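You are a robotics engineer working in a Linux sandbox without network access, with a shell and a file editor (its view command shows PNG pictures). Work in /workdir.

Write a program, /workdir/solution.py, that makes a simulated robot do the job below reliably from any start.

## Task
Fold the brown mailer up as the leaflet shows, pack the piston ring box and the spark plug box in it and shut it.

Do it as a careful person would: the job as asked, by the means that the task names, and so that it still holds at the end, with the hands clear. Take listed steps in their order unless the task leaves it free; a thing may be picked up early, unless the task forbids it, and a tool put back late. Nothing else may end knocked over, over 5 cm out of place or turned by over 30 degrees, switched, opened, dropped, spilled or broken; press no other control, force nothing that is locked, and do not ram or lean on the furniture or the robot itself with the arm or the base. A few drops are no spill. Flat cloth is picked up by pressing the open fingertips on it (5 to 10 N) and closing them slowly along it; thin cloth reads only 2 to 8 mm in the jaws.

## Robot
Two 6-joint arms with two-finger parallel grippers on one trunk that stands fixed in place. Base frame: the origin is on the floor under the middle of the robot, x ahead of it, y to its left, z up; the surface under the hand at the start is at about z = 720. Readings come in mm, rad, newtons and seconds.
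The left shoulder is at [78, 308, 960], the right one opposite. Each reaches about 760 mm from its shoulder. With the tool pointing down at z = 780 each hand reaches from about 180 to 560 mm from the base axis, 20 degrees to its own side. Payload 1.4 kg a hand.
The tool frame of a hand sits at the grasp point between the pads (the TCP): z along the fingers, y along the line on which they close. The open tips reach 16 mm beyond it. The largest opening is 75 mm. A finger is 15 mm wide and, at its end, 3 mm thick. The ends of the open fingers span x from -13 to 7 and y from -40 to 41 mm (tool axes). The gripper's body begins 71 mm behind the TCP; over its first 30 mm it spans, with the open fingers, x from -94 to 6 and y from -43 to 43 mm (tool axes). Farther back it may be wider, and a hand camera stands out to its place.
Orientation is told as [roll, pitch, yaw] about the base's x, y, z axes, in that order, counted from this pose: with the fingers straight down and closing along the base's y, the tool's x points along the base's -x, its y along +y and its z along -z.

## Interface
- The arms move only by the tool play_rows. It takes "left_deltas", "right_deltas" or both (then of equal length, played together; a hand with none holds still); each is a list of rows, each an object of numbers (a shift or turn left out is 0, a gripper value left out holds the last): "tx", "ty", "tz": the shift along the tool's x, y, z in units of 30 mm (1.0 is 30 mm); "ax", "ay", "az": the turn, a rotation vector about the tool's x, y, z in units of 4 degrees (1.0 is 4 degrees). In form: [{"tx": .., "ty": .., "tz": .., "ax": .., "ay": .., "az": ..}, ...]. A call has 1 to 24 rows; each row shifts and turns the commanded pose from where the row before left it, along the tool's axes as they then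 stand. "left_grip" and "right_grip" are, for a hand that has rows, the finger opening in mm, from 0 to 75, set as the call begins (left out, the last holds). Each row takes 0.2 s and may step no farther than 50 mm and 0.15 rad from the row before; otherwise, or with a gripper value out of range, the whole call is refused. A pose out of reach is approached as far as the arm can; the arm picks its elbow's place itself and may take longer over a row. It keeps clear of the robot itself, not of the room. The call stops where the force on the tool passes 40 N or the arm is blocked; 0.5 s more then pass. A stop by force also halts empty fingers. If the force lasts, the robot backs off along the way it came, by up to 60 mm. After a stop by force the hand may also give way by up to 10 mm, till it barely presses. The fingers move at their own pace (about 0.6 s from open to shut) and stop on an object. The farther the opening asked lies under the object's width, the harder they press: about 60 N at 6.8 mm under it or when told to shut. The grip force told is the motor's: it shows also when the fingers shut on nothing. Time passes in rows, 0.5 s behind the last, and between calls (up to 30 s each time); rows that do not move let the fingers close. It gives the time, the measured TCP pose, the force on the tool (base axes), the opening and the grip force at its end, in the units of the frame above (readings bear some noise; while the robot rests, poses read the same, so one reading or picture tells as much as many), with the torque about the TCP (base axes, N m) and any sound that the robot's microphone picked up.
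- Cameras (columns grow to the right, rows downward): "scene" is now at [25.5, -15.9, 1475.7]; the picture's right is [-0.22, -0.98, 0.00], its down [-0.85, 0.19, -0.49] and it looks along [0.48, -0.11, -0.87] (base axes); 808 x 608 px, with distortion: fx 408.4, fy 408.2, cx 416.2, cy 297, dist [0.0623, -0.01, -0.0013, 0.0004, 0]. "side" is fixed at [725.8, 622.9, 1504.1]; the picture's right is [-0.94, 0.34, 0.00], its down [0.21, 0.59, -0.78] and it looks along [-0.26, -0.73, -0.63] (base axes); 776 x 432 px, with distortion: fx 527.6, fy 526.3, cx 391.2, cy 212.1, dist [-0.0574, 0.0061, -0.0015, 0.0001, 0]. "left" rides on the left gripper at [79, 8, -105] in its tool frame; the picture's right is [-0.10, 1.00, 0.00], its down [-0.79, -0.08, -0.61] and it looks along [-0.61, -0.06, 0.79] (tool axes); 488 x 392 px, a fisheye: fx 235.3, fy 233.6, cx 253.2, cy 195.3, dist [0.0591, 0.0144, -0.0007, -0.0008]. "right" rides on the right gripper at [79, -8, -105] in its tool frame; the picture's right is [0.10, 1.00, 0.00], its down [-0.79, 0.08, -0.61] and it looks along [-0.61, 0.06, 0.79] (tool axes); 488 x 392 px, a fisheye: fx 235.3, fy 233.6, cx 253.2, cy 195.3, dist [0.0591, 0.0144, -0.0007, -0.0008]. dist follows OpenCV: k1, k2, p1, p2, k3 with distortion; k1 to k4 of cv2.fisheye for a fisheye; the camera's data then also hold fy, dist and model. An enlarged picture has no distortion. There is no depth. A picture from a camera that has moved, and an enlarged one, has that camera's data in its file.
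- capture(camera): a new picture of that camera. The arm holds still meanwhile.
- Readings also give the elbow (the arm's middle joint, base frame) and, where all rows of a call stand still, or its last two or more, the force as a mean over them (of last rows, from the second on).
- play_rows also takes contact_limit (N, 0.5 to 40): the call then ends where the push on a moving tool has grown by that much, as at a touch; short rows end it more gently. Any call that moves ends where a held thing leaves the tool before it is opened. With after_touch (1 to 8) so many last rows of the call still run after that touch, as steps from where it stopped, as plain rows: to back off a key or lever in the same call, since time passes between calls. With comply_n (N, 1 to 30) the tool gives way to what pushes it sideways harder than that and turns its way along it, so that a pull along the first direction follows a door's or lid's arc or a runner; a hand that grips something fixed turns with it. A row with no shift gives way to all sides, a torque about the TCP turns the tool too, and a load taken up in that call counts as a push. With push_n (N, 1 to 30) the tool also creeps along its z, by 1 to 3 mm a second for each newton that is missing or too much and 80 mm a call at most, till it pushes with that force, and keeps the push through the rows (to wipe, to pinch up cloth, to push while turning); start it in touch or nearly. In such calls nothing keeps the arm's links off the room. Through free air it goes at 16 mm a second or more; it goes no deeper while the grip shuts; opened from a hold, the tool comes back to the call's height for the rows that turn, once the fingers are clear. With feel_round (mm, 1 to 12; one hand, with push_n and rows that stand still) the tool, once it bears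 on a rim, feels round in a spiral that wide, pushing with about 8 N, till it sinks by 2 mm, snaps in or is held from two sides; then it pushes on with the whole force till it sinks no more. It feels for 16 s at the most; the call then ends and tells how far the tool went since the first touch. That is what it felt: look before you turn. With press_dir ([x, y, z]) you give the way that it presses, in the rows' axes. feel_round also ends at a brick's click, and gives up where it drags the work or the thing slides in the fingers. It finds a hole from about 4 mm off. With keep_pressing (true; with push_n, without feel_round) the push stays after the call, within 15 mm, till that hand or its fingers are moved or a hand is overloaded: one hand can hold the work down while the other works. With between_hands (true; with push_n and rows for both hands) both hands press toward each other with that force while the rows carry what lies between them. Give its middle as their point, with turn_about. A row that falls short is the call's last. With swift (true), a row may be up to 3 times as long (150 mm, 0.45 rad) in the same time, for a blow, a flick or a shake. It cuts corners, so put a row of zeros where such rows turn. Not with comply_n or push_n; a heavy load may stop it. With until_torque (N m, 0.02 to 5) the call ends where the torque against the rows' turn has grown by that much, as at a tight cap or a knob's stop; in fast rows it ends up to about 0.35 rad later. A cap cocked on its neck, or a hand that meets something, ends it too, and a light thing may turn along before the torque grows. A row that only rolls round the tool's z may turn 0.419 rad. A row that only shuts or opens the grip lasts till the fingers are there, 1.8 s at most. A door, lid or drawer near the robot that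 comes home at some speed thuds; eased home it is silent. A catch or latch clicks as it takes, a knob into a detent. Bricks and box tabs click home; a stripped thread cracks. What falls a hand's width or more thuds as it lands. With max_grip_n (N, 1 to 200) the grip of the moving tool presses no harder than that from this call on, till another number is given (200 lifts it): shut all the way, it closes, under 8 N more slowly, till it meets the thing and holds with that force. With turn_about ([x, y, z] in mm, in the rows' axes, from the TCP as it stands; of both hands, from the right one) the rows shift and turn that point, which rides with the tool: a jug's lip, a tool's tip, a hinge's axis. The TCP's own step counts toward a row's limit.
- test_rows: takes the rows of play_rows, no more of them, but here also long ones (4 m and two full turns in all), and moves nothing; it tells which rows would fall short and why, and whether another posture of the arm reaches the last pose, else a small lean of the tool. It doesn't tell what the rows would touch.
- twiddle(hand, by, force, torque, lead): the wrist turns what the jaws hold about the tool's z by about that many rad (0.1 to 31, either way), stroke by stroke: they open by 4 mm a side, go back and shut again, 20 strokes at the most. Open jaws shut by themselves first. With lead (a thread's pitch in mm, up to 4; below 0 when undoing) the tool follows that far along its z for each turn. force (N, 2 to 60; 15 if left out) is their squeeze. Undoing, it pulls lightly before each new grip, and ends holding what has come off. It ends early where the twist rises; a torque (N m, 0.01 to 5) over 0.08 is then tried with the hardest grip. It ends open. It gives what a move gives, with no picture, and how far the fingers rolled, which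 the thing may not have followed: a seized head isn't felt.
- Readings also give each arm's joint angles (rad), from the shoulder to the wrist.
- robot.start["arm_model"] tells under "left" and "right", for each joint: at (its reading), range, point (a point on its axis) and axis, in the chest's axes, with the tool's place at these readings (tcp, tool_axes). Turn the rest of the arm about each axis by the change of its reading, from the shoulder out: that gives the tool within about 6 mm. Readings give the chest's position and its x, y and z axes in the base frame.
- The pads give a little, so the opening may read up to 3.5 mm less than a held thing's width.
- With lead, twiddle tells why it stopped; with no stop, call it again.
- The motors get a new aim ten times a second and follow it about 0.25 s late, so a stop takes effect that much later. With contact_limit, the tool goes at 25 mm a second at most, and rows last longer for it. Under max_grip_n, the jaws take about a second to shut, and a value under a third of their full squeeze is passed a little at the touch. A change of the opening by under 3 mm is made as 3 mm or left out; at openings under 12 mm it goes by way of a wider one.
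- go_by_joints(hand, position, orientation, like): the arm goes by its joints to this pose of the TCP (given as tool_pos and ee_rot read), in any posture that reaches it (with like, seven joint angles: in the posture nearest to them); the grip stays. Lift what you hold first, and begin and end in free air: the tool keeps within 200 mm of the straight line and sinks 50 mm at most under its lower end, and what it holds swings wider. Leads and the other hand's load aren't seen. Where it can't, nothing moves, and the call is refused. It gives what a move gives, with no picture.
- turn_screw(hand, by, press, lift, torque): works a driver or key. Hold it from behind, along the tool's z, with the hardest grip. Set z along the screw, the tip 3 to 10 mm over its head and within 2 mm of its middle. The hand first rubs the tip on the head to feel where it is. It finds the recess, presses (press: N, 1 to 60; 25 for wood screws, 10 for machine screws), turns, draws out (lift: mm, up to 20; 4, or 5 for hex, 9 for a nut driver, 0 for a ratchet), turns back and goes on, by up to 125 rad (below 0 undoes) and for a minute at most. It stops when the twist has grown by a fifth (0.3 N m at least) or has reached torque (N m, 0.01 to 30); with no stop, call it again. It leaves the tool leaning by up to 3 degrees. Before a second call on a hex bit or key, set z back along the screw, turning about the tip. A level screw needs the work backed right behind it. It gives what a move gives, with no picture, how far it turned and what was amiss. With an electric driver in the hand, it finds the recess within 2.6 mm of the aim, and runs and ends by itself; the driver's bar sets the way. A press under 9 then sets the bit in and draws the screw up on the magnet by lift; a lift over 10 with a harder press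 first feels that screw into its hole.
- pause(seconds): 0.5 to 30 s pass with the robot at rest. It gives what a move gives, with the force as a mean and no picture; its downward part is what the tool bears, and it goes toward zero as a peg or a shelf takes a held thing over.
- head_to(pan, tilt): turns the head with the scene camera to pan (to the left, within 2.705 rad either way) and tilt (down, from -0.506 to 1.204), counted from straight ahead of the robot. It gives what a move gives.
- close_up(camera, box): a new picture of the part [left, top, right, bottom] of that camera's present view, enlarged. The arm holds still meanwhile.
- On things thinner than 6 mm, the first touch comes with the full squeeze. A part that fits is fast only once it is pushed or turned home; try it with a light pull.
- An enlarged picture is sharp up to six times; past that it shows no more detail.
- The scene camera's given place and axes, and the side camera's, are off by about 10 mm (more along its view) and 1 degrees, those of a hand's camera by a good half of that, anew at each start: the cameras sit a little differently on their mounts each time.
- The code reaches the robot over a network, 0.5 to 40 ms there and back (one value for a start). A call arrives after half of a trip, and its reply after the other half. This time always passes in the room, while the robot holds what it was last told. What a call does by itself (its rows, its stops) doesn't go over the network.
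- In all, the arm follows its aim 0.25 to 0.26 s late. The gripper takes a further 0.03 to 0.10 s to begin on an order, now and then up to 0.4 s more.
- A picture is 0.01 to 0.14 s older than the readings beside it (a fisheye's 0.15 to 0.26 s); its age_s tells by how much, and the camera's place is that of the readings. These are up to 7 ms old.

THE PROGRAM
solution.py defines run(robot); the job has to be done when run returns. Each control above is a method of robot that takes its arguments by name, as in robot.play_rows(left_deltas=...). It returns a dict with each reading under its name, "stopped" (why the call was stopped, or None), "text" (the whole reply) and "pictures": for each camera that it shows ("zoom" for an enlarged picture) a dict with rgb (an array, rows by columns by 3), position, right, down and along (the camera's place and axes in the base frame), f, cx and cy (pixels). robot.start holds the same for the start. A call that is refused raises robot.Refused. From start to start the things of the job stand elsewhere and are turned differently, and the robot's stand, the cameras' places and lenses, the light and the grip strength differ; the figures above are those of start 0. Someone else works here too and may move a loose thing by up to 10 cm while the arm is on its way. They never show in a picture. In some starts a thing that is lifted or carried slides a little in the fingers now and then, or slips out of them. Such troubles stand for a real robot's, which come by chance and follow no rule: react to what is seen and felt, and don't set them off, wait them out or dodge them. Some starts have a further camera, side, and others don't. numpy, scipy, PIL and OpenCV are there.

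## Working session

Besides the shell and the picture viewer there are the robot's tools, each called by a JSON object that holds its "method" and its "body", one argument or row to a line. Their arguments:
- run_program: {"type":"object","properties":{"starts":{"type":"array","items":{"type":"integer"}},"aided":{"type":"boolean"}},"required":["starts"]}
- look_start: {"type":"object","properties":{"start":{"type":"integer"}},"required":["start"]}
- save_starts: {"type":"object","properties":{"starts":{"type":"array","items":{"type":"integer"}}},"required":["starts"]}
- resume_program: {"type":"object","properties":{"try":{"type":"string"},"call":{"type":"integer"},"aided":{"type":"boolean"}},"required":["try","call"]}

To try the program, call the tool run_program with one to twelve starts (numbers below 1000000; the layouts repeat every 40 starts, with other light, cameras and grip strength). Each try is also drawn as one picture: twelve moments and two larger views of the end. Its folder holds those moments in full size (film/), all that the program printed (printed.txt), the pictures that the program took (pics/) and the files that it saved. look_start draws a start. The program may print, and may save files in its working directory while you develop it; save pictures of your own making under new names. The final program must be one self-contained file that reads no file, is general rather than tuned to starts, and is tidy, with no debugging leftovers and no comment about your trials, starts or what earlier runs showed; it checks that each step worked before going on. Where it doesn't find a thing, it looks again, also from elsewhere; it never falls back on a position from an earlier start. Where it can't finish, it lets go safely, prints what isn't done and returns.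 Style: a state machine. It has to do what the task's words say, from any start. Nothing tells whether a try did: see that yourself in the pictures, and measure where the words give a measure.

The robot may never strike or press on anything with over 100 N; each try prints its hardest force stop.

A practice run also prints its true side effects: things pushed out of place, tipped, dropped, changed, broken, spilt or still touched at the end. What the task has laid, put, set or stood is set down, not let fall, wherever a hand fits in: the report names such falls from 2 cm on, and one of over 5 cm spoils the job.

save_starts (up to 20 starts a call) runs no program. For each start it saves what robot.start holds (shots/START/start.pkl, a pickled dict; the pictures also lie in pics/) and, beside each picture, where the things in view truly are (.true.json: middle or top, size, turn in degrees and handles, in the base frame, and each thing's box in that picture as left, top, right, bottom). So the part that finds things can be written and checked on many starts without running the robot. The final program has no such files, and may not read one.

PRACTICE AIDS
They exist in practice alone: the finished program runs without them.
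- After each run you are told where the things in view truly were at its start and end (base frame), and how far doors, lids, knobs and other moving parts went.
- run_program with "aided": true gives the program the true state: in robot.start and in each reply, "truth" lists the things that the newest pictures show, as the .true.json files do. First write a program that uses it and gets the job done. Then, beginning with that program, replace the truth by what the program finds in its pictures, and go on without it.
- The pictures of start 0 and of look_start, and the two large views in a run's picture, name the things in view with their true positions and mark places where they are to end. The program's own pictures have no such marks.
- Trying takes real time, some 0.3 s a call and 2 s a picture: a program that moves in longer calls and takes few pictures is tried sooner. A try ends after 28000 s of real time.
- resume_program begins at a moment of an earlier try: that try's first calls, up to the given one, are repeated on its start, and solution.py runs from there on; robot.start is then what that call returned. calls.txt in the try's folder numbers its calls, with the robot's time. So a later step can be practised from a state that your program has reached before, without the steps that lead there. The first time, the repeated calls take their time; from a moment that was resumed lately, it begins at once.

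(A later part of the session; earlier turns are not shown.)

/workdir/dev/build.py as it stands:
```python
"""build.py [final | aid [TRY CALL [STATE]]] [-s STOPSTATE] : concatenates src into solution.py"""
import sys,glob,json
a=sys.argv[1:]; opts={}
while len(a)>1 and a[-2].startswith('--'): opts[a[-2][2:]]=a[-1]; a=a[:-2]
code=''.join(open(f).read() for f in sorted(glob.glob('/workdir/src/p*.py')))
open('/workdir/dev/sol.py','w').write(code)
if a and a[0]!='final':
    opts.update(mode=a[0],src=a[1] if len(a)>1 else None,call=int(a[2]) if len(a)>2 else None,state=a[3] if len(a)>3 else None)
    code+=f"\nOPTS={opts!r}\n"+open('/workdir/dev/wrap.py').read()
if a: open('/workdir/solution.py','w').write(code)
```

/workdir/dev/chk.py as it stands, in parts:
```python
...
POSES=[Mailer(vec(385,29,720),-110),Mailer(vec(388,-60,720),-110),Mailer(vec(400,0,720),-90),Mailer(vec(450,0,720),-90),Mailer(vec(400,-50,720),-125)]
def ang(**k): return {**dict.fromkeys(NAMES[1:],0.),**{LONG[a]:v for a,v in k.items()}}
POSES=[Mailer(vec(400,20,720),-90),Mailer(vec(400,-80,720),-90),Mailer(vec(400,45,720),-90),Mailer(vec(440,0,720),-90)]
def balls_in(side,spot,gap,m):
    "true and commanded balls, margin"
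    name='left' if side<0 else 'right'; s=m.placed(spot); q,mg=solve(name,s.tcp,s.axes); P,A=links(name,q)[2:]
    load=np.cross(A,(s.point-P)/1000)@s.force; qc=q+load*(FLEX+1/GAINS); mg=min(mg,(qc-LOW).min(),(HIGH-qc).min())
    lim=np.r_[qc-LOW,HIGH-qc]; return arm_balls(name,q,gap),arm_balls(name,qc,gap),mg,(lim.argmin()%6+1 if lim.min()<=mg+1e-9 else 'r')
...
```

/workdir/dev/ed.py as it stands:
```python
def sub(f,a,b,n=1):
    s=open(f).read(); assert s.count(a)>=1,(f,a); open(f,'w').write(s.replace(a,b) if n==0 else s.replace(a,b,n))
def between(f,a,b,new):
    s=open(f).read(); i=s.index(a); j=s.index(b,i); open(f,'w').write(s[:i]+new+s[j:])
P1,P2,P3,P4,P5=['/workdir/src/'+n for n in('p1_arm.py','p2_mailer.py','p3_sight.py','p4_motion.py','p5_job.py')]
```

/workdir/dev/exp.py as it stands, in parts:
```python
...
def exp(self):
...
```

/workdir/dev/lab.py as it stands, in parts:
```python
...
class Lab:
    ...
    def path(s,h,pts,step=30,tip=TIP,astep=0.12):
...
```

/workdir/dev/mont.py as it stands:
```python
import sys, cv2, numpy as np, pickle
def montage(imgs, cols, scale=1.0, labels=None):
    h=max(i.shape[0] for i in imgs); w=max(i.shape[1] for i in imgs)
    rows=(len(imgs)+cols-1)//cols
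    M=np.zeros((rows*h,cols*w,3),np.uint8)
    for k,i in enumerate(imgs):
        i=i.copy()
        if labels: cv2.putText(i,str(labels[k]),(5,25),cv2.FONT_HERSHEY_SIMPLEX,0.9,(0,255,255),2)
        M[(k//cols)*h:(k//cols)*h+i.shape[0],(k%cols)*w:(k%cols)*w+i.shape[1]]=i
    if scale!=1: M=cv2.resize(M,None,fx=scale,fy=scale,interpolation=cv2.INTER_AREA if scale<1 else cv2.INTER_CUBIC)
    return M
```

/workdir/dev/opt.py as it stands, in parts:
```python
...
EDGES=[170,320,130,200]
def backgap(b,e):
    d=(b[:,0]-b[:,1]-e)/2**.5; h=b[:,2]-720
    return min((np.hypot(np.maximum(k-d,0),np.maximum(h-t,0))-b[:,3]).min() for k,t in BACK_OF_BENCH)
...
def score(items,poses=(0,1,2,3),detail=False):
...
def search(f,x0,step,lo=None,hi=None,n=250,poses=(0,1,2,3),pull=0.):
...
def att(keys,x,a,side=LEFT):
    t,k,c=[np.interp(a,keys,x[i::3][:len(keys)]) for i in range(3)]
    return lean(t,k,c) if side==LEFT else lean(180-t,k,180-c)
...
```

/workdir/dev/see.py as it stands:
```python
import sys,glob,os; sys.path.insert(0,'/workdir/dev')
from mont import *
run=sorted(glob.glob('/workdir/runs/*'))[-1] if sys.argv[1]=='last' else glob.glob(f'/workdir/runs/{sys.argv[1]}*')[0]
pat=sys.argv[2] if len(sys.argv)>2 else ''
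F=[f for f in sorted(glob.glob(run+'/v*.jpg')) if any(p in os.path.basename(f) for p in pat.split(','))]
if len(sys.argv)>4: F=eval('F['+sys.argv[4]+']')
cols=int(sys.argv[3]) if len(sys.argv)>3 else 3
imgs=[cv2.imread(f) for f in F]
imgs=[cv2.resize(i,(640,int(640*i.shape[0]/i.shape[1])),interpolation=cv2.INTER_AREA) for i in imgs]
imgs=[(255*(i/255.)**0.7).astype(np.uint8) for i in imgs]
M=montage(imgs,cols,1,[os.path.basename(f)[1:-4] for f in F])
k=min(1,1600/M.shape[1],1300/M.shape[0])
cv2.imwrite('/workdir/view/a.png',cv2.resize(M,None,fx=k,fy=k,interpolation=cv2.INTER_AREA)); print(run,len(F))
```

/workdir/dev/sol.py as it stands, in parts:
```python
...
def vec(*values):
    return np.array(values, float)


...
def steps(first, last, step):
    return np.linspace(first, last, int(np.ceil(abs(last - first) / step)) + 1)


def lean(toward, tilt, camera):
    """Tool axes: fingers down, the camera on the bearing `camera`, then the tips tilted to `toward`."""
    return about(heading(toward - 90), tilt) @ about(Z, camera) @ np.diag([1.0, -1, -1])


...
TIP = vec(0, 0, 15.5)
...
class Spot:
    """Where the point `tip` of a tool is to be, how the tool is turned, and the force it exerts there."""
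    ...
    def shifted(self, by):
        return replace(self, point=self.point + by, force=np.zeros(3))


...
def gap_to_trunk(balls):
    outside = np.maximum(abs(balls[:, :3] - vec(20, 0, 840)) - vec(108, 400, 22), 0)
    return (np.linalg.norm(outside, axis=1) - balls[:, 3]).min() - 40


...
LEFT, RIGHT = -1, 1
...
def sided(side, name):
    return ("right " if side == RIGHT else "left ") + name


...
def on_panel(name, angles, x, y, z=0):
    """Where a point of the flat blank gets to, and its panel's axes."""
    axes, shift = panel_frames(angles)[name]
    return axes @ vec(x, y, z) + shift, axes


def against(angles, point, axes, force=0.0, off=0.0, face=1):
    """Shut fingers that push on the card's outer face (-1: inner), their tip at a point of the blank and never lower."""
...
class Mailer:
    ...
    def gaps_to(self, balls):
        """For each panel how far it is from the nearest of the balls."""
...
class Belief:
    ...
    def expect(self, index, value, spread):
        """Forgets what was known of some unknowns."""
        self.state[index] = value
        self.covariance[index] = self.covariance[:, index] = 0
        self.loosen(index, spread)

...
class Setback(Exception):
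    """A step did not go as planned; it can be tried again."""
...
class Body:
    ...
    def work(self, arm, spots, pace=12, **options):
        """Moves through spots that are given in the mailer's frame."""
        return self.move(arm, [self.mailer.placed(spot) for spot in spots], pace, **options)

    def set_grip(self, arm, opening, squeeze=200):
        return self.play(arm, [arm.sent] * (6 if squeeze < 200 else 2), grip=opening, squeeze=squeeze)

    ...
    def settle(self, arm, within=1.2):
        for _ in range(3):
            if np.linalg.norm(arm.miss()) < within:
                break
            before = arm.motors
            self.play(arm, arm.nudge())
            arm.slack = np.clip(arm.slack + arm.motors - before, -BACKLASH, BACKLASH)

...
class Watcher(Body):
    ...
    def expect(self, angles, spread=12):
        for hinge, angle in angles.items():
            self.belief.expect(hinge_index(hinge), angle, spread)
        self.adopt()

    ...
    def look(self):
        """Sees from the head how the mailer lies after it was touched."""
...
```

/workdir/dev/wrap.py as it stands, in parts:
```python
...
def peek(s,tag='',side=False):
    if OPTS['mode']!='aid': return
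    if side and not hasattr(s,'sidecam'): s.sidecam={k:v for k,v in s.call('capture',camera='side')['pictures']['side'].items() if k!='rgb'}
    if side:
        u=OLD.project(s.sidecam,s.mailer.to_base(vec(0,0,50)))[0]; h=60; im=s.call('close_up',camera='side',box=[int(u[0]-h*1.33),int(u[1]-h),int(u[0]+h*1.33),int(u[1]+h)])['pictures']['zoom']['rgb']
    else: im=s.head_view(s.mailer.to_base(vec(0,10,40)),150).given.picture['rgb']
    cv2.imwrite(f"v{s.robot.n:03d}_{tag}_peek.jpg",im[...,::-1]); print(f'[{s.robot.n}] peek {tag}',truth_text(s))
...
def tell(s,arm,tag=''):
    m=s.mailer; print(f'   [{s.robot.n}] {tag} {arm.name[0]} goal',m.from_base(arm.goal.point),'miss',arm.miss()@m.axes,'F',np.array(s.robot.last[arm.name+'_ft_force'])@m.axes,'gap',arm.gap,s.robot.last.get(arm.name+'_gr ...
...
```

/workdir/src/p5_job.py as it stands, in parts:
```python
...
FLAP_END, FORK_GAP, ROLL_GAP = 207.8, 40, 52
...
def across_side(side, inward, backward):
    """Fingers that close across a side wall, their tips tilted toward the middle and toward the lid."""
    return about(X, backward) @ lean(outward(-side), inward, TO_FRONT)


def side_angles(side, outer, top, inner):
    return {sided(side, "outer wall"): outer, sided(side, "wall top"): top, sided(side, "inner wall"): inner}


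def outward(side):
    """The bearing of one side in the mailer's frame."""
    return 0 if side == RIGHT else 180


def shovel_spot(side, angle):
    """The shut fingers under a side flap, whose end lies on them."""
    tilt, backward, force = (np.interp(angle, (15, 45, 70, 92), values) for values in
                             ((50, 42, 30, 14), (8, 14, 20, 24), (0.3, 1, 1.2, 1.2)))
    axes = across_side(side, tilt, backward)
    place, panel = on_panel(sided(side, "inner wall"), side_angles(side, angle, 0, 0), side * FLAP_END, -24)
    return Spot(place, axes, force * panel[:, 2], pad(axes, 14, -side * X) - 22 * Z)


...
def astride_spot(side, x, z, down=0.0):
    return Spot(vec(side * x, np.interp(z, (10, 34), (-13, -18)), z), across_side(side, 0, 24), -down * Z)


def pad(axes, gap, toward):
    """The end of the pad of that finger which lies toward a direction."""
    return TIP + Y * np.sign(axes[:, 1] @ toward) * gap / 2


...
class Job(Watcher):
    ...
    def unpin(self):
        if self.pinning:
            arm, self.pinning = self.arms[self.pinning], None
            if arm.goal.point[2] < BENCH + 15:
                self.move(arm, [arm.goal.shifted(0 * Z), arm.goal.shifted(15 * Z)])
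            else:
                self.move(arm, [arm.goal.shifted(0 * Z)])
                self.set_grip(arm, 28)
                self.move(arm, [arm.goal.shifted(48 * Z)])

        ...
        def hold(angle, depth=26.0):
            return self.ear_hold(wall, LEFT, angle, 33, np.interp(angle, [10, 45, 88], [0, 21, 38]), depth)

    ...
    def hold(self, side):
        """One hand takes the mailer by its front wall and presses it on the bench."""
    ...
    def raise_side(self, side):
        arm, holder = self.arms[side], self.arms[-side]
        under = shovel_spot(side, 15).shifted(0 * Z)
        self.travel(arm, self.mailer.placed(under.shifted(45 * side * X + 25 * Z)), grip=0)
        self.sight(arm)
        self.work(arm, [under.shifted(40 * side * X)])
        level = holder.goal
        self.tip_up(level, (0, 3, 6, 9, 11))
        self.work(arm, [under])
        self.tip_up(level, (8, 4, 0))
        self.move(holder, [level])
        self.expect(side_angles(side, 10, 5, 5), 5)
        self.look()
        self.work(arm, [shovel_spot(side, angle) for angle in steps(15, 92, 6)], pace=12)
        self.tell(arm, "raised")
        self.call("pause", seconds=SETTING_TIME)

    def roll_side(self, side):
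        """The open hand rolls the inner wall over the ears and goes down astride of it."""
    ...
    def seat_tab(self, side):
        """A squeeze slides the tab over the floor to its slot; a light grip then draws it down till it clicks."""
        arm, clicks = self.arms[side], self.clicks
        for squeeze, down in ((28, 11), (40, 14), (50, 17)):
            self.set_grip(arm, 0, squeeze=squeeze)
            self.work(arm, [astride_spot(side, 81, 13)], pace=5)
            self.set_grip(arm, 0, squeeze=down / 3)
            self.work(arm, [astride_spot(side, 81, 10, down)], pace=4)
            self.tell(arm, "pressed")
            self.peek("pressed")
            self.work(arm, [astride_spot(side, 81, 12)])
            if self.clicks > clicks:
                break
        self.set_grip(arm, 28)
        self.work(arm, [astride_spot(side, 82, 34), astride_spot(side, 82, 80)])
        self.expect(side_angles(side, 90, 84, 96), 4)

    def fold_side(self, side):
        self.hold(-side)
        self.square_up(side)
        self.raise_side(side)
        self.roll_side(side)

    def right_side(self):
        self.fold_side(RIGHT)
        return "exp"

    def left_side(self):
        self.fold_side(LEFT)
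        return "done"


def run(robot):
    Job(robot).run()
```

View /workdir/view/a.png

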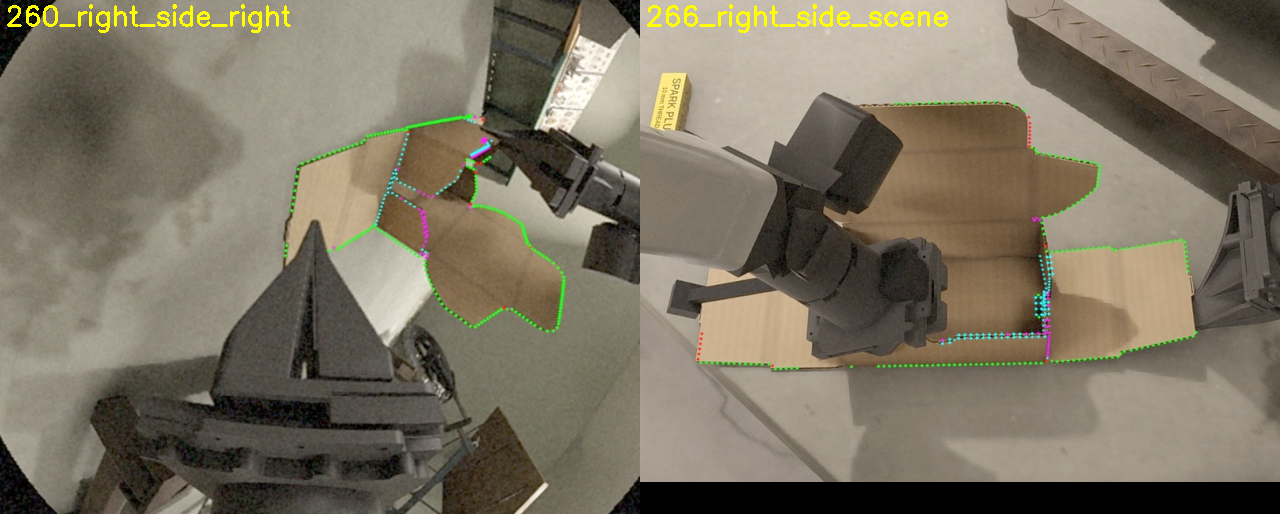

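```bash
cd /workdir; cat > /tmp/e.py <<'E'
import sys; sys.path.insert(0,'/workdir/dev')
from ed import *
between('/workdir/dev/exp.py','def exp(self):','Job.exp=exp','''def exp(self):
    side=RIGHT; arm=self.arms[side]; clicks=self.clicks
    self.set_grip(arm,0,squeeze=55); self.tell(arm,'55')
    self.work(arm,[astride_spot(side,81,13)],pace=5)
    self.set_grip(arm,0,squeeze=3); self.tell(arm,'3')
    self.peek('relaxed')
    for down in (4,8,12):
        self.work(arm,[astride_spot(side,81,11,down)],pace=4); self.tell(arm,'pressed'); self.peek('pressed')
    self.work(arm,[astride_spot(side,81,11)],pace=4)
    self.set_grip(arm,28); self.peek('open')
    return 'done'
''')
E
python3 /tmp/e.py; python3 dev/build.py aid 064 279 exp; python3 dev/dry.py
cat > /tmp/t.py <<'E'
import sys; sys.path.insert(0,'/workdir/dev')
from opt import *
A=ang(B=89,F=86,lfe=88,lbe=87,rfe=89,rbe=82)
def sh(side,angle,tilt,backward):
    axes = across_side(side, tilt, backward)
    place, panel = on_panel(sided(side, "inner wall"), side_angles(side, angle, 0, 0), side * FLAP_END, -24)
    return Spot(place, axes, 0 * panel[:, 2], pad(axes, 14, -side * X) - 22 * Z)
for t,bk in((50,8),(44,18),(42,22),(46,22),(40,14)):
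  for side in (RIGHT,LEFT):
    sp=sh(side,15,t,bk).shifted(34*side*X)
    o=[]
    for m,e in ((POSES[0],152),(POSES[2],120),(POSES[1],240),(POSES[3],200)):
        b,c,mg,j=balls_in(side,sp,0,m); o.append((round(backgap(b,e)),round(mg,2),round(gap_to_trunk(c))))
    print(t,bk,side,o,'tip',(sp.tcp+sp.axes@TIP).round())
E
python3 /tmp/t.py
```

```text
== exp
dry ok 8 calls 0.0 s
50 8 1 [(-19, np.float64(0.66), 103), (-19, np.float64(0.66), 103), (-19, np.float64(0.7), 104), (-19, np.float64(0.66), 143)] tip [225. -21.  14.]
50 8 -1 [(396, np.float64(0.66), 103), (391, np.float64(0.68), 103), (387, np.float64(0.67), 103), (387, np.float64(0.66), 143)] tip [-225.  -21.   14.]
44 18 1 [(2, np.float64(0.74), 94), (-1, np.float64(0.76), 94), (-4, np.float64(0.72), 94), (-4, np.float64(0.73), 134)] tip [227. -18.  13.]
44 18 -1 [(401, np.float64(0.72), 94), (396, np.float64(0.72), 94), (393, np.float64(0.8), 94), (393, np.float64(0.73), 134)] tip [-227.  -18.   13.]
42 22 1 [(9, np.float64(0.77), 91), (5, np.float64(0.76), 91), (2, np.float64(0.73), 91), (2, np.float64(0.76), 131)] tip [228. -16.  14.]
42 22 -1 [(404, np.float64(0.74), 91), (399, np.float64(0.73), 91), (395, np.float64(0.74), 91), (395, np.float64(0.76), 131)] tip [-228.  -16.   14.]
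46 22 1 [(4, np.float64(0.7), 95), (-1, np.float64(0.72), 95), (-4, np.float64(0.67), 95), (-4, np.float64(0.69), 134)] tip [227. -16.  14.]
46 22 -1 [(405, np.float64(0.67), 95), (400, np.float64(0.67), 95), (397, np.float64(0.76), 95), (397, np.float64(0.69), 134)] tip [-227.  -16.   14.]
40 14 1 [(2, np.float64(0.82), 94), (1, np.float64(0.84), 94), (-1, np.float64(0.81), 94), (-1, np.float64(0.81), 134)] tip [229. -19.  12.]
40 14 -1 [(396, np.float64(0.81), 94), (391, np.float64(0.8), 94), (388, np.float64(0.86), 94), (388, np.float64(0.81), 134)] tip [-229.  -19.   12.]
```

{"method": "resume_program", "body": {
  "try": "064_start5",
  "call": 279,
  "aided": true
}}

```text
start 5: the program ran to its end; ended at 610 s after 13 calls; force stops 0; side effects: spares mailer front is still touched; picture: runs/065_start5/film.png
truly, at the start (base frame, mm): brown mailer middle [341.0, -71.0, 721.0], turned -121.0 degrees; piston ring box middle [530.0, 145.0, 728.0], turned -90.0 degrees; brown mailer inside top [344.0, -73.0, 723.0], turned -121.0 degrees; spark plug box middle [362.0, 154.0, 730.0], turned 167.0 degrees; brown mailer right back ear middle [353.0, -201.0, 721.0], turned to 0.0 degrees (shut 90.0, open 0.0); brown mailer right lid wing middle [426.0, -236.0, 721.0], turned to 0.0 degrees (shut 90.0, open 0.0); brown mailer back wall middle [409.0, -113.0, 721.0], turned to -0.0 degrees (shut 90.0, open 0.0); brown mailer lid middle [476.0, -154.0, 721.0], turned to -0.0 degrees (shut 90.0, open 0.0); brown mailer right outer wall middle [280.0, -170.0, 721.0], turned to -0.0 degrees (shut 90.0, open 0.0); brown mailer right wall top middle [263.0, -198.0, 721.0], turned to -0.0 degrees (shut 90.0, open 0.0); brown mailer right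 inner wall middle [247.0, -225.0, 721.0], turned to -0.0 degrees (shut 90.0, open 0.0); brown mailer tuck flap middle [540.0, -193.0, 721.0], turned to -0.0 degrees (shut 90.0, open 0.0); lapping stick middle [350.0, -370.0, 729.0], turned -127.0 degrees; brown mailer left inner wall middle [435.0, 83.0, 721.0], turned to -0.0 degrees (shut 90.0, open 0.0); brown mailer left lid wing middle [526.0, -72.0, 721.0], turned to 0.0 degrees (shut 90.0, open 0.0); brown mailer left back ear middle [462.0, -23.0, 721.0], turned to 0.0 degrees (shut 90.0, open 0.0)
truly, at the end (base frame, mm): brown mailer middle [404.0, 26.0, 722.0], turned -92.0 degrees; piston ring box middle [573.0, 386.0, 728.0], turned 9.0 degrees; brown mailer inside top [408.0, 25.0, 723.0], turned -92.0 degrees; spark plug box middle [625.0, 284.0, 730.0], turned 177.0 degrees; brown mailer right front ear middle [371.0, -56.0, 751.0], turned to 89.4 degrees (shut 90.0, open 0.0); brown mailer right outer wall middle [400.0, -60.0, 752.0], turned to 89.6 degrees (shut 90.0, open 0.0); brown mailer right inner wall middle [401.0, -53.0, 753.0], turned to 98.3 degrees (shut 90.0, open 0.0); brown mailer left front ear middle [376.0, 110.0, 751.0], turned to 88.5 degrees (shut 90.0, open 0.0); brown mailer right wall top middle [400.0, -57.0, 782.0], turned to 80.9 degrees (shut 90.0, open 0.0); brown mailer right back ear middle [430.0, -58.0, 751.0], turned to 89.4 degrees (shut 90.0, open 0.0); brown mailer front wall middle [352.0, 27.0, 751.0], turned to 87.5 degrees (shut 90.0, open 0.0); brown mailer left back ear middle [436.0, 108.0, 751.0], turned to 87.0 degrees (shut 90.0, open 0.0); brown mailer left outer wall middle [408.0, 141.0, 722.0], turned to 0.9 degrees (shut 90.0, open 0.0); brown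 mailer back wall middle [455.0, 24.0, 752.0], turned to 88.1 degrees (shut 90.0, open 0.0); brown mailer right lid wing middle [454.0, -72.0, 830.0], turned to -0.7 degrees (shut 90.0, open 0.0); brown mailer left wall top middle [409.0, 174.0, 723.0], turned to -0.1 degrees (shut 90.0, open 0.0)
truly, parts that move: brown mailer right back ear turns from 90 (shut) to 0 (open) degrees: 0 at the start, 0 to 90 on the way, 89.4 at the end; brown mailer right lid wing turns from 90 (shut) to 0 (open) degrees: 0 at the start, -0.7 to 0 on the way, -0.7 at the end; brown mailer back wall turns from 90 (shut) to 0 (open) degrees: -0 at the start, -0 to 91.4 on the way, 88.1 at the end; brown mailer lid turns from 90 (shut) to 0 (open) degrees: -0 at the start, -1 to 0.1 on the way, 0.1 at the end; brown mailer right outer wall turns from 90 (shut) to 0 (open) degrees: -0 at the start, -0 to 90.4 on the way, 89.6 at the end; brown mailer right wall top turns from 90 (shut) to 0 (open) degrees: -0 at the start, -0.1 to 98.8 on the way, 80.9 at the end; brown mailer right inner wall turns from 90 (shut) to 0 (open) degrees: -0 at the start, -0 to 111.9 on the way, 98.3 at the end; brown mailer tuck flap turns from 90 (shut) to 0 (open) degrees: -0 at the start, -0 to 0.2 on the way, 0.2 at the end
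== [279] exp
   [280] 55 r goal [ 76.  -13.4  12. ] miss [-4.2 -0.3  0.1] F [-2.7  0.8 -0.3] gap 8.5 51.1
   [282] 3 r goal [ 81.  -13.6  13. ] miss [ 1.9 -0.6  0.1] F [-1.7  1.3 -0.7] gap 9.2 5.3
[283] peek relaxed box 404,26,1 -92 t1 | F=87 B=86 lfe=88 lbe=87 rfe=90 rbe=90 ro=90 rt=68 ri=112
   [284] pressed r goal [ 81.  -13.2  11. ] miss [ 2.9 -1.6 -3.5] F [-0.4  0.4  4.7] gap 9.2 6.1
[285] peek pressed box 404,26,0 -92 t0 | F=87 B=86 lfe=88 lbe=87 rfe=90 rbe=90 ro=90 rt=71 ri=109
   [286] TEXT heard: click
   [286] pressed r goal [ 81.  -13.2  11. ] miss [ 3.6 -1.6 -1.3] F [-1.5  0.3  7.4] gap 9.4 5.0
[287] peek pressed box 404,26,0 -92 t0 | F=87 B=88 lfe=88 lbe=87 rfe=89 rbe=89 ro=90 rt=81 ri=100
   [288] pressed r goal [ 81.  -13.2  11. ] miss [ 3.9 -0.5  4.9] F [-1.6  1.4  7. ] gap 9.4 4.7
[289] peek pressed box 404,26,0 -92 t0 | F=87 B=88 lfe=88 lbe=87 rfe=89 rbe=89 ro=90 rt=81 ri=99
[292] peek open box 404,26,1 -92 t1 | F=88 B=88 lfe=88 lbe=87 rfe=89 rbe=89 ro=90 rt=81 ri=98
```

```bash
cd /workdir
cat > /tmp/e.py <<'E'
import sys; sys.path.insert(0,'/workdir/dev')
from ed import *
between(P5,'        for squeeze, down in ((28, 11)','        self.set_grip(arm, 28)\n        self.work(arm, [astride_spot(side, 82, 34)','''        for grip, down in ((3, 10), (7, 16), (12, 20), (3, 14), (18, 22)):
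            self.set_grip(arm, 0, squeeze=58)
            self.work(arm, [astride_spot(side, 81, 13)], pace=5)
            self.set_grip(arm, 0, squeeze=grip)
            self.work(arm, [astride_spot(side, 81, 11, down)], pace=4)
            self.tell(arm, "pressed")
            self.work(arm, [astride_spot(side, 81, 10)])
            if self.clicks > clicks:
                break
            self.set_grip(arm, 24)
            self.work(arm, [astride_spot(side, 77, 13)])
            self.settle(arm, 2)
        else:
            raise Setback("the tab does not click")
''')
sub(P5,'side_angles(side, 90, 84, 96), 4)','side_angles(side, 90, 81, 98), 1)')
sub(P5,'''(np.interp(angle, (15, 45, 70, 92), values) for values in
                             ((50, 42, 30, 14), (8, 14, 20, 24), (0.3, 1, 1.2, 1.2)))''','''(np.interp(angle, (20, 45, 70, 92), values) for values in
                             ((43, 40, 30, 14), (21, 20, 20, 24), (0.3, 1, 1.2, 1.2)))''')
sub(P5,'shovel_spot(side, 15).shifted(0 * Z)','shovel_spot(side, 20).shifted(0 * Z)')
sub(P5,'under.shifted(45 * side * X + 25 * Z)','under.shifted(34 * side * X + 20 * Z)')
sub(P5,'under.shifted(40 * side * X)','under.shifted(34 * side * X)')
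sub(P5,'(0, 3, 6, 9, 11)','(0, 3, 6, 9, 12)')
sub(P5,'''        self.expect(side_angles(side, 10, 5, 5), 5)
        self.look()
        self.work(arm, [shovel_spot(side, angle) for angle in steps(15, 92, 6)], pace=12)''','''        self.expect(side_angles(side, 13, 7, 6), 5)
        self.look()
        self.work(arm, [shovel_spot(side, angle) for angle in steps(20, 92, 6)], pace=12)''')
sub(P5,'''        self.roll_side(side)

    def right_side(self):
        self.fold_side(RIGHT)
        return "exp"
''','''        self.roll_side(side)
        self.seat_tab(side)
        self.unpin()
        self.look()

    def right_side(self):
        self.fold_side(RIGHT)
        return "left_side"
''')
sub(P5,'''        self.fold_side(LEFT)
        return "done"
''','''        self.fold_side(LEFT)
        return "pack"

    def pack(self):
        return "done"
''')
E
python3 /tmp/e.py; python3 dev/build.py aid 063 240 right_side; python3 dev/dry.py
```

```text
== right_side
== left_side
== pack
dry ok 63 calls 0.8 s
```

{"method": "resume_program", "body": {
  "try": "063_start5",
  "call": 240,
  "aided": true
}}

```text
start 5: the program ran to its end; ended at 685 s after 96 calls; force stops 0; side effects: none; picture: runs/066_start5/film.png
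truly, at the start (base frame, mm): brown mailer middle [341.0, -71.0, 721.0], turned -121.0 degrees; piston ring box middle [530.0, 145.0, 728.0], turned -90.0 degrees; brown mailer inside top [344.0, -73.0, 723.0], turned -121.0 degrees; spark plug box middle [362.0, 154.0, 730.0], turned 167.0 degrees; brown mailer right back ear middle [353.0, -201.0, 721.0], turned to 0.0 degrees (shut 90.0, open 0.0); brown mailer right lid wing middle [426.0, -236.0, 721.0], turned to 0.0 degrees (shut 90.0, open 0.0); brown mailer back wall middle [409.0, -113.0, 721.0], turned to -0.0 degrees (shut 90.0, open 0.0); brown mailer lid middle [476.0, -154.0, 721.0], turned to -0.0 degrees (shut 90.0, open 0.0); brown mailer right outer wall middle [280.0, -170.0, 721.0], turned to -0.0 degrees (shut 90.0, open 0.0); brown mailer right wall top middle [263.0, -198.0, 721.0], turned to -0.0 degrees (shut 90.0, open 0.0); brown mailer right inner wall middle [247.0, -225.0, 721.0], turned to -0.0 degrees (shut 90.0, open 0.0); brown mailer tuck flap middle [540.0, -193.0, 721.0], turned to -0.0 degrees (shut 90.0, open 0.0); lapping stick middle [350.0, -370.0, 729.0], turned -127.0 degrees; brown mailer left inner wall middle [435.0, 83.0, 721.0], turned to -0.0 degrees (shut 90.0, open 0.0); brown mailer left lid wing middle [526.0, -72.0, 721.0], turned to 0.0 degrees (shut 90.0, open 0.0); brown mailer left back ear middle [462.0, -23.0, 721.0], turned to 0.0 degrees (shut 90.0, open 0.0)
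truly, at the end (base frame, mm): brown mailer middle [401.0, 24.0, 721.0], turned -93.0 degrees; piston ring box middle [573.0, 386.0, 728.0], turned 9.0 degrees; brown mailer inside top [405.0, 24.0, 723.0], turned -93.0 degrees; spark plug box middle [625.0, 284.0, 730.0], turned 177.0 degrees; brown mailer left wall top middle [406.0, 107.0, 781.0], turned to 80.8 degrees (shut 90.0, open 0.0); brown mailer left front ear middle [377.0, 109.0, 750.0], turned to 89.4 degrees (shut 90.0, open 0.0); brown mailer left inner wall middle [406.0, 103.0, 753.0], turned to 98.4 degrees (shut 90.0, open 0.0); brown mailer right wall top middle [397.0, -58.0, 781.0], turned to 81.3 degrees (shut 90.0, open 0.0); brown mailer left outer wall middle [406.0, 110.0, 751.0], turned to 89.6 degrees (shut 90.0, open 0.0); brown mailer right front ear middle [368.0, -56.0, 750.0], turned to 89.4 degrees (shut 90.0, open 0.0); brown mailer left lid wing middle [459.0, 117.0, 830.0], turned to -1.4 degrees (shut 90.0, open 0.0); brown mailer left back ear middle [435.0, 105.0, 750.0], turned to 89.4 degrees (shut 90.0, open 0.0); brown mailer right inner wall middle [397.0, -54.0, 753.0], turned to 97.9 degrees (shut 90.0, open 0.0); brown mailer front wall middle [351.0, 27.0, 751.0], turned to 89.0 degrees (shut 90.0, open 0.0); brown mailer right outer wall middle [397.0, -61.0, 751.0], turned to 89.6 degrees (shut 90.0, open 0.0); brown mailer right back ear middle [426.0, -60.0, 750.0], turned to 89.4 degrees (shut 90.0, open 0.0)
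truly, parts that move: brown mailer right back ear turns from 90 (shut) to 0 (open) degrees: 0 at the start, 0 to 89.9 on the way, 89.4 at the end; brown mailer right lid wing turns from 90 (shut) to 0 (open) degrees: 0 at the start, -0.7 to 0 on the way, -0.7 at the end; brown mailer back wall turns from 90 (shut) to 0 (open) degrees: -0 at the start, -0 to 91.1 on the way, 89 at the end; brown mailer lid turns from 90 (shut) to 0 (open) degrees: -0 at the start, -1 to 0.1 on the way, 0.1 at the end; brown mailer right outer wall turns from 90 (shut) to 0 (open) degrees: -0 at the start, -0 to 90.3 on the way, 89.6 at the end; brown mailer right wall top turns from 90 (shut) to 0 (open) degrees: -0 at the start, -0.1 to 98.6 on the way, 81.3 at the end; brown mailer right inner wall turns from 90 (shut) to 0 (open) degrees: -0 at the start, -0 to 112.6 on the way, 97.9 at the end; brown mailer tuck flap turns from 90 (shut) to 0 (open) degrees: -0 at the start, -0 to 0.2 on the way, 0.2 at the end
== [240] right_side
   [250] hold l goal [-46.9 -50.1  33.1] miss [-0.1 -2.4 -2. ] F [ 1.1  0.5 13.7] gap 2.7 37.8
[251] LOOK 0.80 box 401,22,1 -92 t0 | F=86[89] B=71[69] lfe=88 lbe=87 rfe=89 rbe=82
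   [256] pushed r goal [ 52.   63.1 173.3] miss [-1.  -0.8  2.3] F [ 0.6  2.1 -1. ] gap 0.0 39.0
[257] peek pushed box 401,22,1 -92 t0 | F=86 B=91 lfe=88 lbe=87 rfe=89
[259] LOOK 0.88 box 401,22,1 -92 t0 | F=86 B=89 lfe=88 lbe=87 rfe=89
[267] LOOK 0.87 box 402,24,1 -92 t0 | F=86 B=89 lfe=88 lbe=87 rfe=89 rbe=82 ro=14 rt=8 ri=7
   [269] raised r goal [ 81.4 -24.  123.4] miss [0.9 2.3 0.3] F [ 1.7 -1.9  0.4] gap 0.0 39.0
   [272] astride r goal [ 63. -18.  34.] miss [-0.6  1.2  1.7] F [0.6 0.2 2.4] gap 51.9 0.2
[280] peek low box 403,24,0 -92 t0 | F=86 B=86 lfe=88 lbe=87 rfe=90 rbe=90 ro=90 rt=99 ri=60
   [284] TEXT heard: click
   [284] pressed r goal [ 81.  -13.2  11. ] miss [ 3.5 -1.8  0.2] F [-1.4  0.8  8.4] gap 9.4 6.1
[291] LOOK 0.85 box 403,24,0 -92 t0 | F=88 lfe=88 lbe=87 rfe=89 rbe=89[82] ro=90 rt=81 ri=98
== [291] left_side
   [300] hold r goal [ 47.4 -51.5  33. ] miss [ 1.4 -1.5 -1.7] F [-2.8  0.4 11. ] gap 2.5 47.3
[301] LOOK 0.85 box 403,23,1 -93 t0 | F=88 B=88 lfe=88 lbe=87 rfe=89 rbe=89[81] ro=90 rt=81 ri=98
[309] LOOK 0.86 box 401,24,1 -93 t0 | F=89 B=88 lfe=88 lo=14 lt=8 li=7 rfe=89 rbe=89[81] ro=90 rt=81 ri=98
   [311] raised l goal [-81.4 -24.  123.4] miss [-1.3 -0.2  0.9] F [-2.1 -0.8  0.3] gap 0.0 38.8
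   [317] astride l goal [-63. -18.  34.] miss [1.5 2.1 3.8] F [-0.2  0.9  2.3] gap 51.7 0.1
[325] peek low box 401,24,0 -93 t0 | F=89 B=89 lfe=90 lbe=90 lo=90 lt=99 li=60 rfe=89 rbe=89 ro=90 rt=81 ri=98
   [329] TEXT heard: click
   [329] pressed l goal [-81.  -13.2  11. ] miss [-1.9 -3.   1.9] F [-0.2 -0.9 11.9] gap 9.4 5.0
[336] LOOK 0.72 box 401,24,0 -93 t0 | F=89 lfe=89 lbe=89 lo=90 lt=81 li=98 rfe=89 rbe=89[81] ro=90 rt=81 ri=98
== [336] pack
```

```bash
cd /workdir; python3 dev/see.py 066 v336,v325 2
```

```text
/workdir/runs/066_start5 2
```

View /workdir/view/a.png

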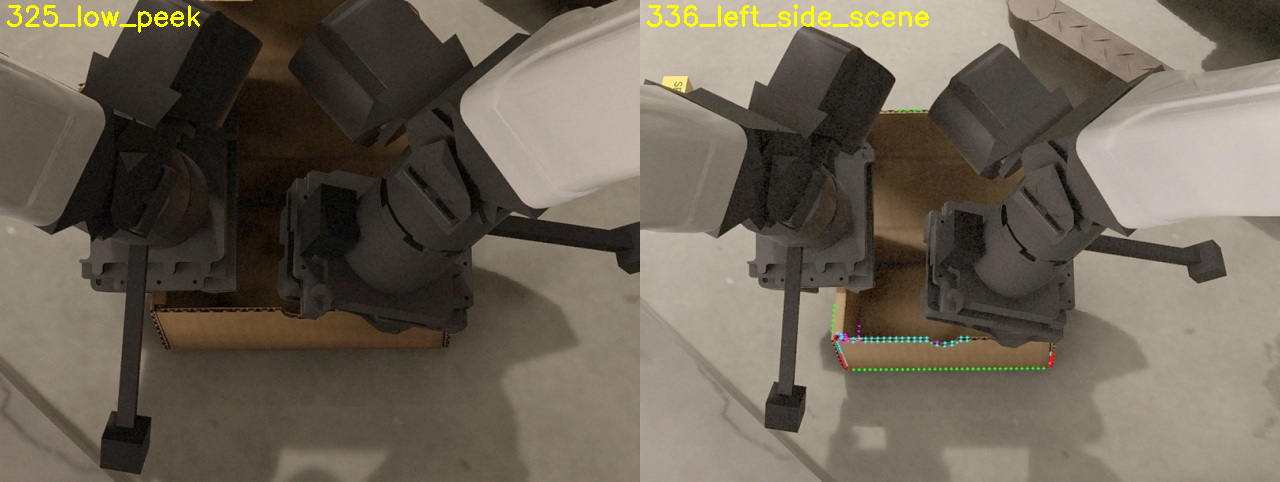

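```bash
cd /workdir
cat > /tmp/t.py <<'E'
import sys; sys.path.insert(0,'/workdir/dev')
from opt import *
import opt
POSES[1]=Mailer(vec(410,-110,720),-90)
BOX=dict(B=89,F=89,lfe=89,lbe=89,rfe=89,rbe=89,lo=90,lt=81,li=98,ro=90,rt=81,ri=98)
def tuck_hold(side,A,x,y,slant,flip=False):
    place,panel=on_panel('tuck flap',A,side*x,y)
    along=panel@vec(-side*np.sin(np.radians(slant)),-np.cos(np.radians(slant)),0)
    cam=panel@vec(side*np.cos(np.radians(slant)),-np.sin(np.radians(slant)),0)*(-1 if flip else 1)
    return Spot(place,np.c_[cam,np.cross(along,cam),along])
for flip in (False,True):
 for side in (LEFT,RIGHT):
  for slant in (30,45,60,75):
    row=[]
    for th,ph in ((0,0),(10,40),(10,80),(10,100),(10,120),(10,135)):
        A=ang(**BOX,lid=th,tf=ph,lw=90,rw=90); sp=tuck_hold(side,A,40,232,slant,flip)
        R=[balls_in(side,sp,3,m) for m in POSES]
        mg=min(r[2] for r in R); j=min(R,key=lambda r:r[2])[3]; tr=min(gap_to_trunk(r[1]) for r in R)
        g=replace(POSES[0],angles=A).gaps_to(R[0][0]); g.pop('tuck flap'); k=min(g,key=g.get)
        row.append(f"{mg:5.2f}({j}) t{tr:3.0f} {OLD.SHORT.get(k,k)}{g[k]:3.0f} z{(R[0][0][18:,2]-R[0][0][18:,3]).min()-720:3.0f}")
    print(int(flip),side,slant,' | '.join(row))
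E
python3 /tmp/t.py
```

```text
0 -1 30  0.02(r) t198 lid 23 z240 |  0.53(3) t136 lid 23 z192 | -0.51(4) t-20 lid 23 z112 | -0.99(4) t-13 lw 11 z 34 | -1.15(4) t 27 lt-19 z-44 | -1.17(4) t 36 F-28 z-91
0 -1 45  0.31(r) t238 lid 23 z203 |  0.45(3) t127 lid 23 z183 | -0.58(4) t -8 lw 17 z111 | -0.99(4) t -3 lw  0 z 43 | -1.13(4) t 44 li-19 z-27 | -1.17(4) t 62 lo-20 z-71
0 -1 60  0.52(5) t250 lid 21 z162 |  0.44(3) t121 lid 21 z159 | -0.52(4) t 16 lw 11 z111 | -0.90(4) t 21 lw -6 z 55 | -1.06(4) t 55 lo-16 z -5 | -1.12(4) t 82 lo-20 z-42
0 -1 75  0.25(5) t233 lid 20 z122 |  0.37(5) t122 lid 20 z133 | -0.38(4) t 52 lw  9 z111 | -0.71(4) t 56 lw -3 z 70 | -0.90(4) t 77 lw -7 z 25 | -0.99(4) t100 lo-10 z -5
0 1 30  0.17(r) t235 lid 23 z240 |  0.45(3) t139 lid 23 z192 | -0.69(4) t-19 lid 23 z112 | -1.13(4) t-11 rw 11 z 33 | -1.26(4) t 31 rt-19 z-45 | -1.28(4) t 54 F-28 z-91
0 1 45  0.37(r) t251 lid 23 z203 |  0.42(3) t128 lid 23 z183 | -0.68(4) t -5 rw 17 z111 | -1.10(4) t  1 rw  0 z 44 | -1.25(4) t 42 ri-19 z-26 | -1.29(4) t 72 ro-20 z-69
0 1 60  0.49(5) t256 lid 21 z162 |  0.48(3) t121 lid 21 z159 | -0.54(4) t 22 rw 11 z111 | -1.00(4) t 26 rw -6 z 56 | -1.21(4) t 55 ro-16 z -2 | -1.29(4) t 85 ro-20 z-39
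0 1 75  0.23(5) t236 lid 20 z122 |  0.19(5) t120 lid 20 z133 | -0.34(4) t 56 rw  9 z111 | -0.90(4) t 57 rw -3 z 70 | -1.22(4) t 76 rw -7 z 28 | -1.36(4) t 98 ro-10 z  1
1 -1 30 -0.12(6) t239 lid 23 z209 |  0.03(6) t131 lid 23 z163 | -0.54(4) t 10 lw 13 z111 | -0.99(4) t 16 lw -2 z 48 | -1.19(4) t 59 lw-12 z-17 | -1.26(4) t 80 lw-14 z-58
1 -1 45 -0.15(6) t244 lid 23 z177 |  0.08(6) t132 lid 23 z142 | -0.41(4) t 44 lw  9 z110 | -0.83(4) t 49 lw -6 z 62 | -1.08(4) t 78 lw -8 z  9 | -1.19(4) t100 F -9 z-25
1 -1 60 -0.27(6) t231 lid 18 z145 |  0.08(6) t142 lid 18 z121 | -0.24(4) t 87 lw  4 z110 | -0.63(4) t 86 lw -5 z 77 | -0.92(4) t105 lw -9 z 31 | -1.07(4) t119 lw -9 z  4
1 -1 75 -0.58(6) t200 lid  9 z113 |  0.00(6) t155 lid  9 z100 | -0.07(4) t114 lw  0 z109 | -0.40(4) t123 lw -6 z 87 | -0.68(4) t133 lw -8 z 46 | -0.87(4) t141 lw -8 z 23
1 1 30  0.01(6) t250 lid 23 z209 |  0.11(6) t132 lid 23 z163 | -0.57(4) t 16 rw 13 z111 | -1.04(4) t 22 rw -2 z 48 | -1.25(4) t 58 rw-12 z-17 | -1.33(4) t 89 rw-14 z-57
1 1 45  0.01(6) t244 lid 23 z177 |  0.16(6) t131 lid 23 z142 | -0.38(4) t 49 rw  9 z110 | -0.88(4) t 52 rw -6 z 63 | -1.16(4) t 77 rw -8 z 10 | -1.29(4) t104 F -9 z-22
1 1 60 -0.08(6) t237 lid 18 z145 |  0.16(6) t139 lid 18 z121 | -0.19(4) t 89 rw  4 z110 | -0.72(4) t 87 rw -5 z 79 | -1.07(4) t103 rw -9 z 31 | -1.25(4) t119 rw -9 z  4
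1 1 75 -0.38(6) t203 lid  9 z113 |  0.08(6) t150 lid  9 z100 | -0.04(4) t114 rw  0 z109 | -0.64(4) t123 rw -6 z 87 | -1.07(4) t131 rw -8 z 46 | -1.29(4) t136 rw -8 z 23
```

```bash
cd /workdir
cat >> dev/opt.py <<'E'
POSES[1]=Mailer(vec(410,-110,720),-90); EDGES[:]=[152,330,120,200]
BOX=dict(B=89,F=89,lfe=89,lbe=89,rfe=89,rbe=89,lo=90,lt=81,li=98,ro=90,rt=81,ri=98)
E
cat > /tmp/t.py <<'E'
import sys; sys.path.insert(0,'/workdir/dev')
from opt import *
which=sys.argv[1]
def holdA(side,slant=62,z=108,x=62): return Spot(vec(side*x,51.5,z),lean(outward(-side),slant,outward(side)),-4*Z)
HA=lambda s:(s,holdA(s),3,{'lid':0,sided(s,'lid wing'):0})
if which=='t':
  for s in(RIGHT,LEFT): print(score([(ang(**BOX,tf=a),[HA(s)]) for a in(0,60,140)],detail=True))
  keys=(0,45,90,140)
  def f(x):
    it=[]
    for a in (0,22,45,68,90,115,140):
        A=ang(**BOX,tf=a); sp=against(A,(x[12],x[13]),att(keys,x[:12],a),2.6)
        it.append((A,[(LEFT,sp,0,{'tuck flap':8}),HA(RIGHT)]))
    return it
  search(f,[20,60,290, 20,50,270, 30,40,250, 50,40,240, -45,243],[8,4,8]*4+[4,0],lo=[-60,0,150]*4+[-52,240],hi=[150,62,330]*4+[-10,248],n=260,pull=.05)
else:
  keys=(0,50,100,155)
  def f(x):
    it=[]
    for a in (0,25,50,75,100,128,155):
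        A=ang(**BOX,tf=86,lw=a); sp=against(A,(-116,x[12]),att(keys,x[:12],a),1.5)
        it.append((A,[(LEFT,sp,0,{'left lid wing':8}),HA(RIGHT)]))
    return it
  search(f,[0,50,240, 20,50,220, 40,55,180, 65,58,170, 164],[8,4,10]*4+[3],lo=[-60,0,100]*4+[158],hi=[150,64,330]*4+[178],n=260,pull=.05)
E
export OMP_NUM_THREADS=1; (python3 /tmp/t.py t > /tmp/o1 2>&1 &) ; python3 /tmp/t.py w > /tmp/o2 2>&1; sleep 5; cat /tmp/o1 /tmp/o2
```

```text
['15:#2 R p0 tf 5', '51:#0 R p1 reach6 0.43', '58:#0 R p3 back', '60:#0 R p3 reachr 0.50', '132:#0 R p0 B 44', '133:#0 R p0 ri 44']
['15:#2 L p0 tf 5', '56:#0 L p2 reachr 0.47', '132:#0 L p0 B 44', '133:#0 L p0 li 44', '133:#0 L p0 lt 44', '142:#0 L p0 lo 47']
[20, 60, 290, 20, 50, 270, 30, 40, 250, 50, 40, 240, -45, 243] ['15:#6 R p0 tf 5', '51:#0 R p1 reach6 0.43', '57:#6 L p0 lid 19', '58:#0 R p3 back', '60:#0 R p3 reachr 0.50', '68:#0 L p0 tf* 15']
[-1, 51, 221, 21, 49, 227, 44, 55, 171, 84, 63, 143, 163] ['22:#0 R p0 tf 7', '34:#6 L p0 tf 11', '41:#6 L p2 trunk', '43:#6 L p3 reach6 0.36', '46:#0 L p3 reachr 0.39', '51:#0 R p1 reach6 0.43']
```

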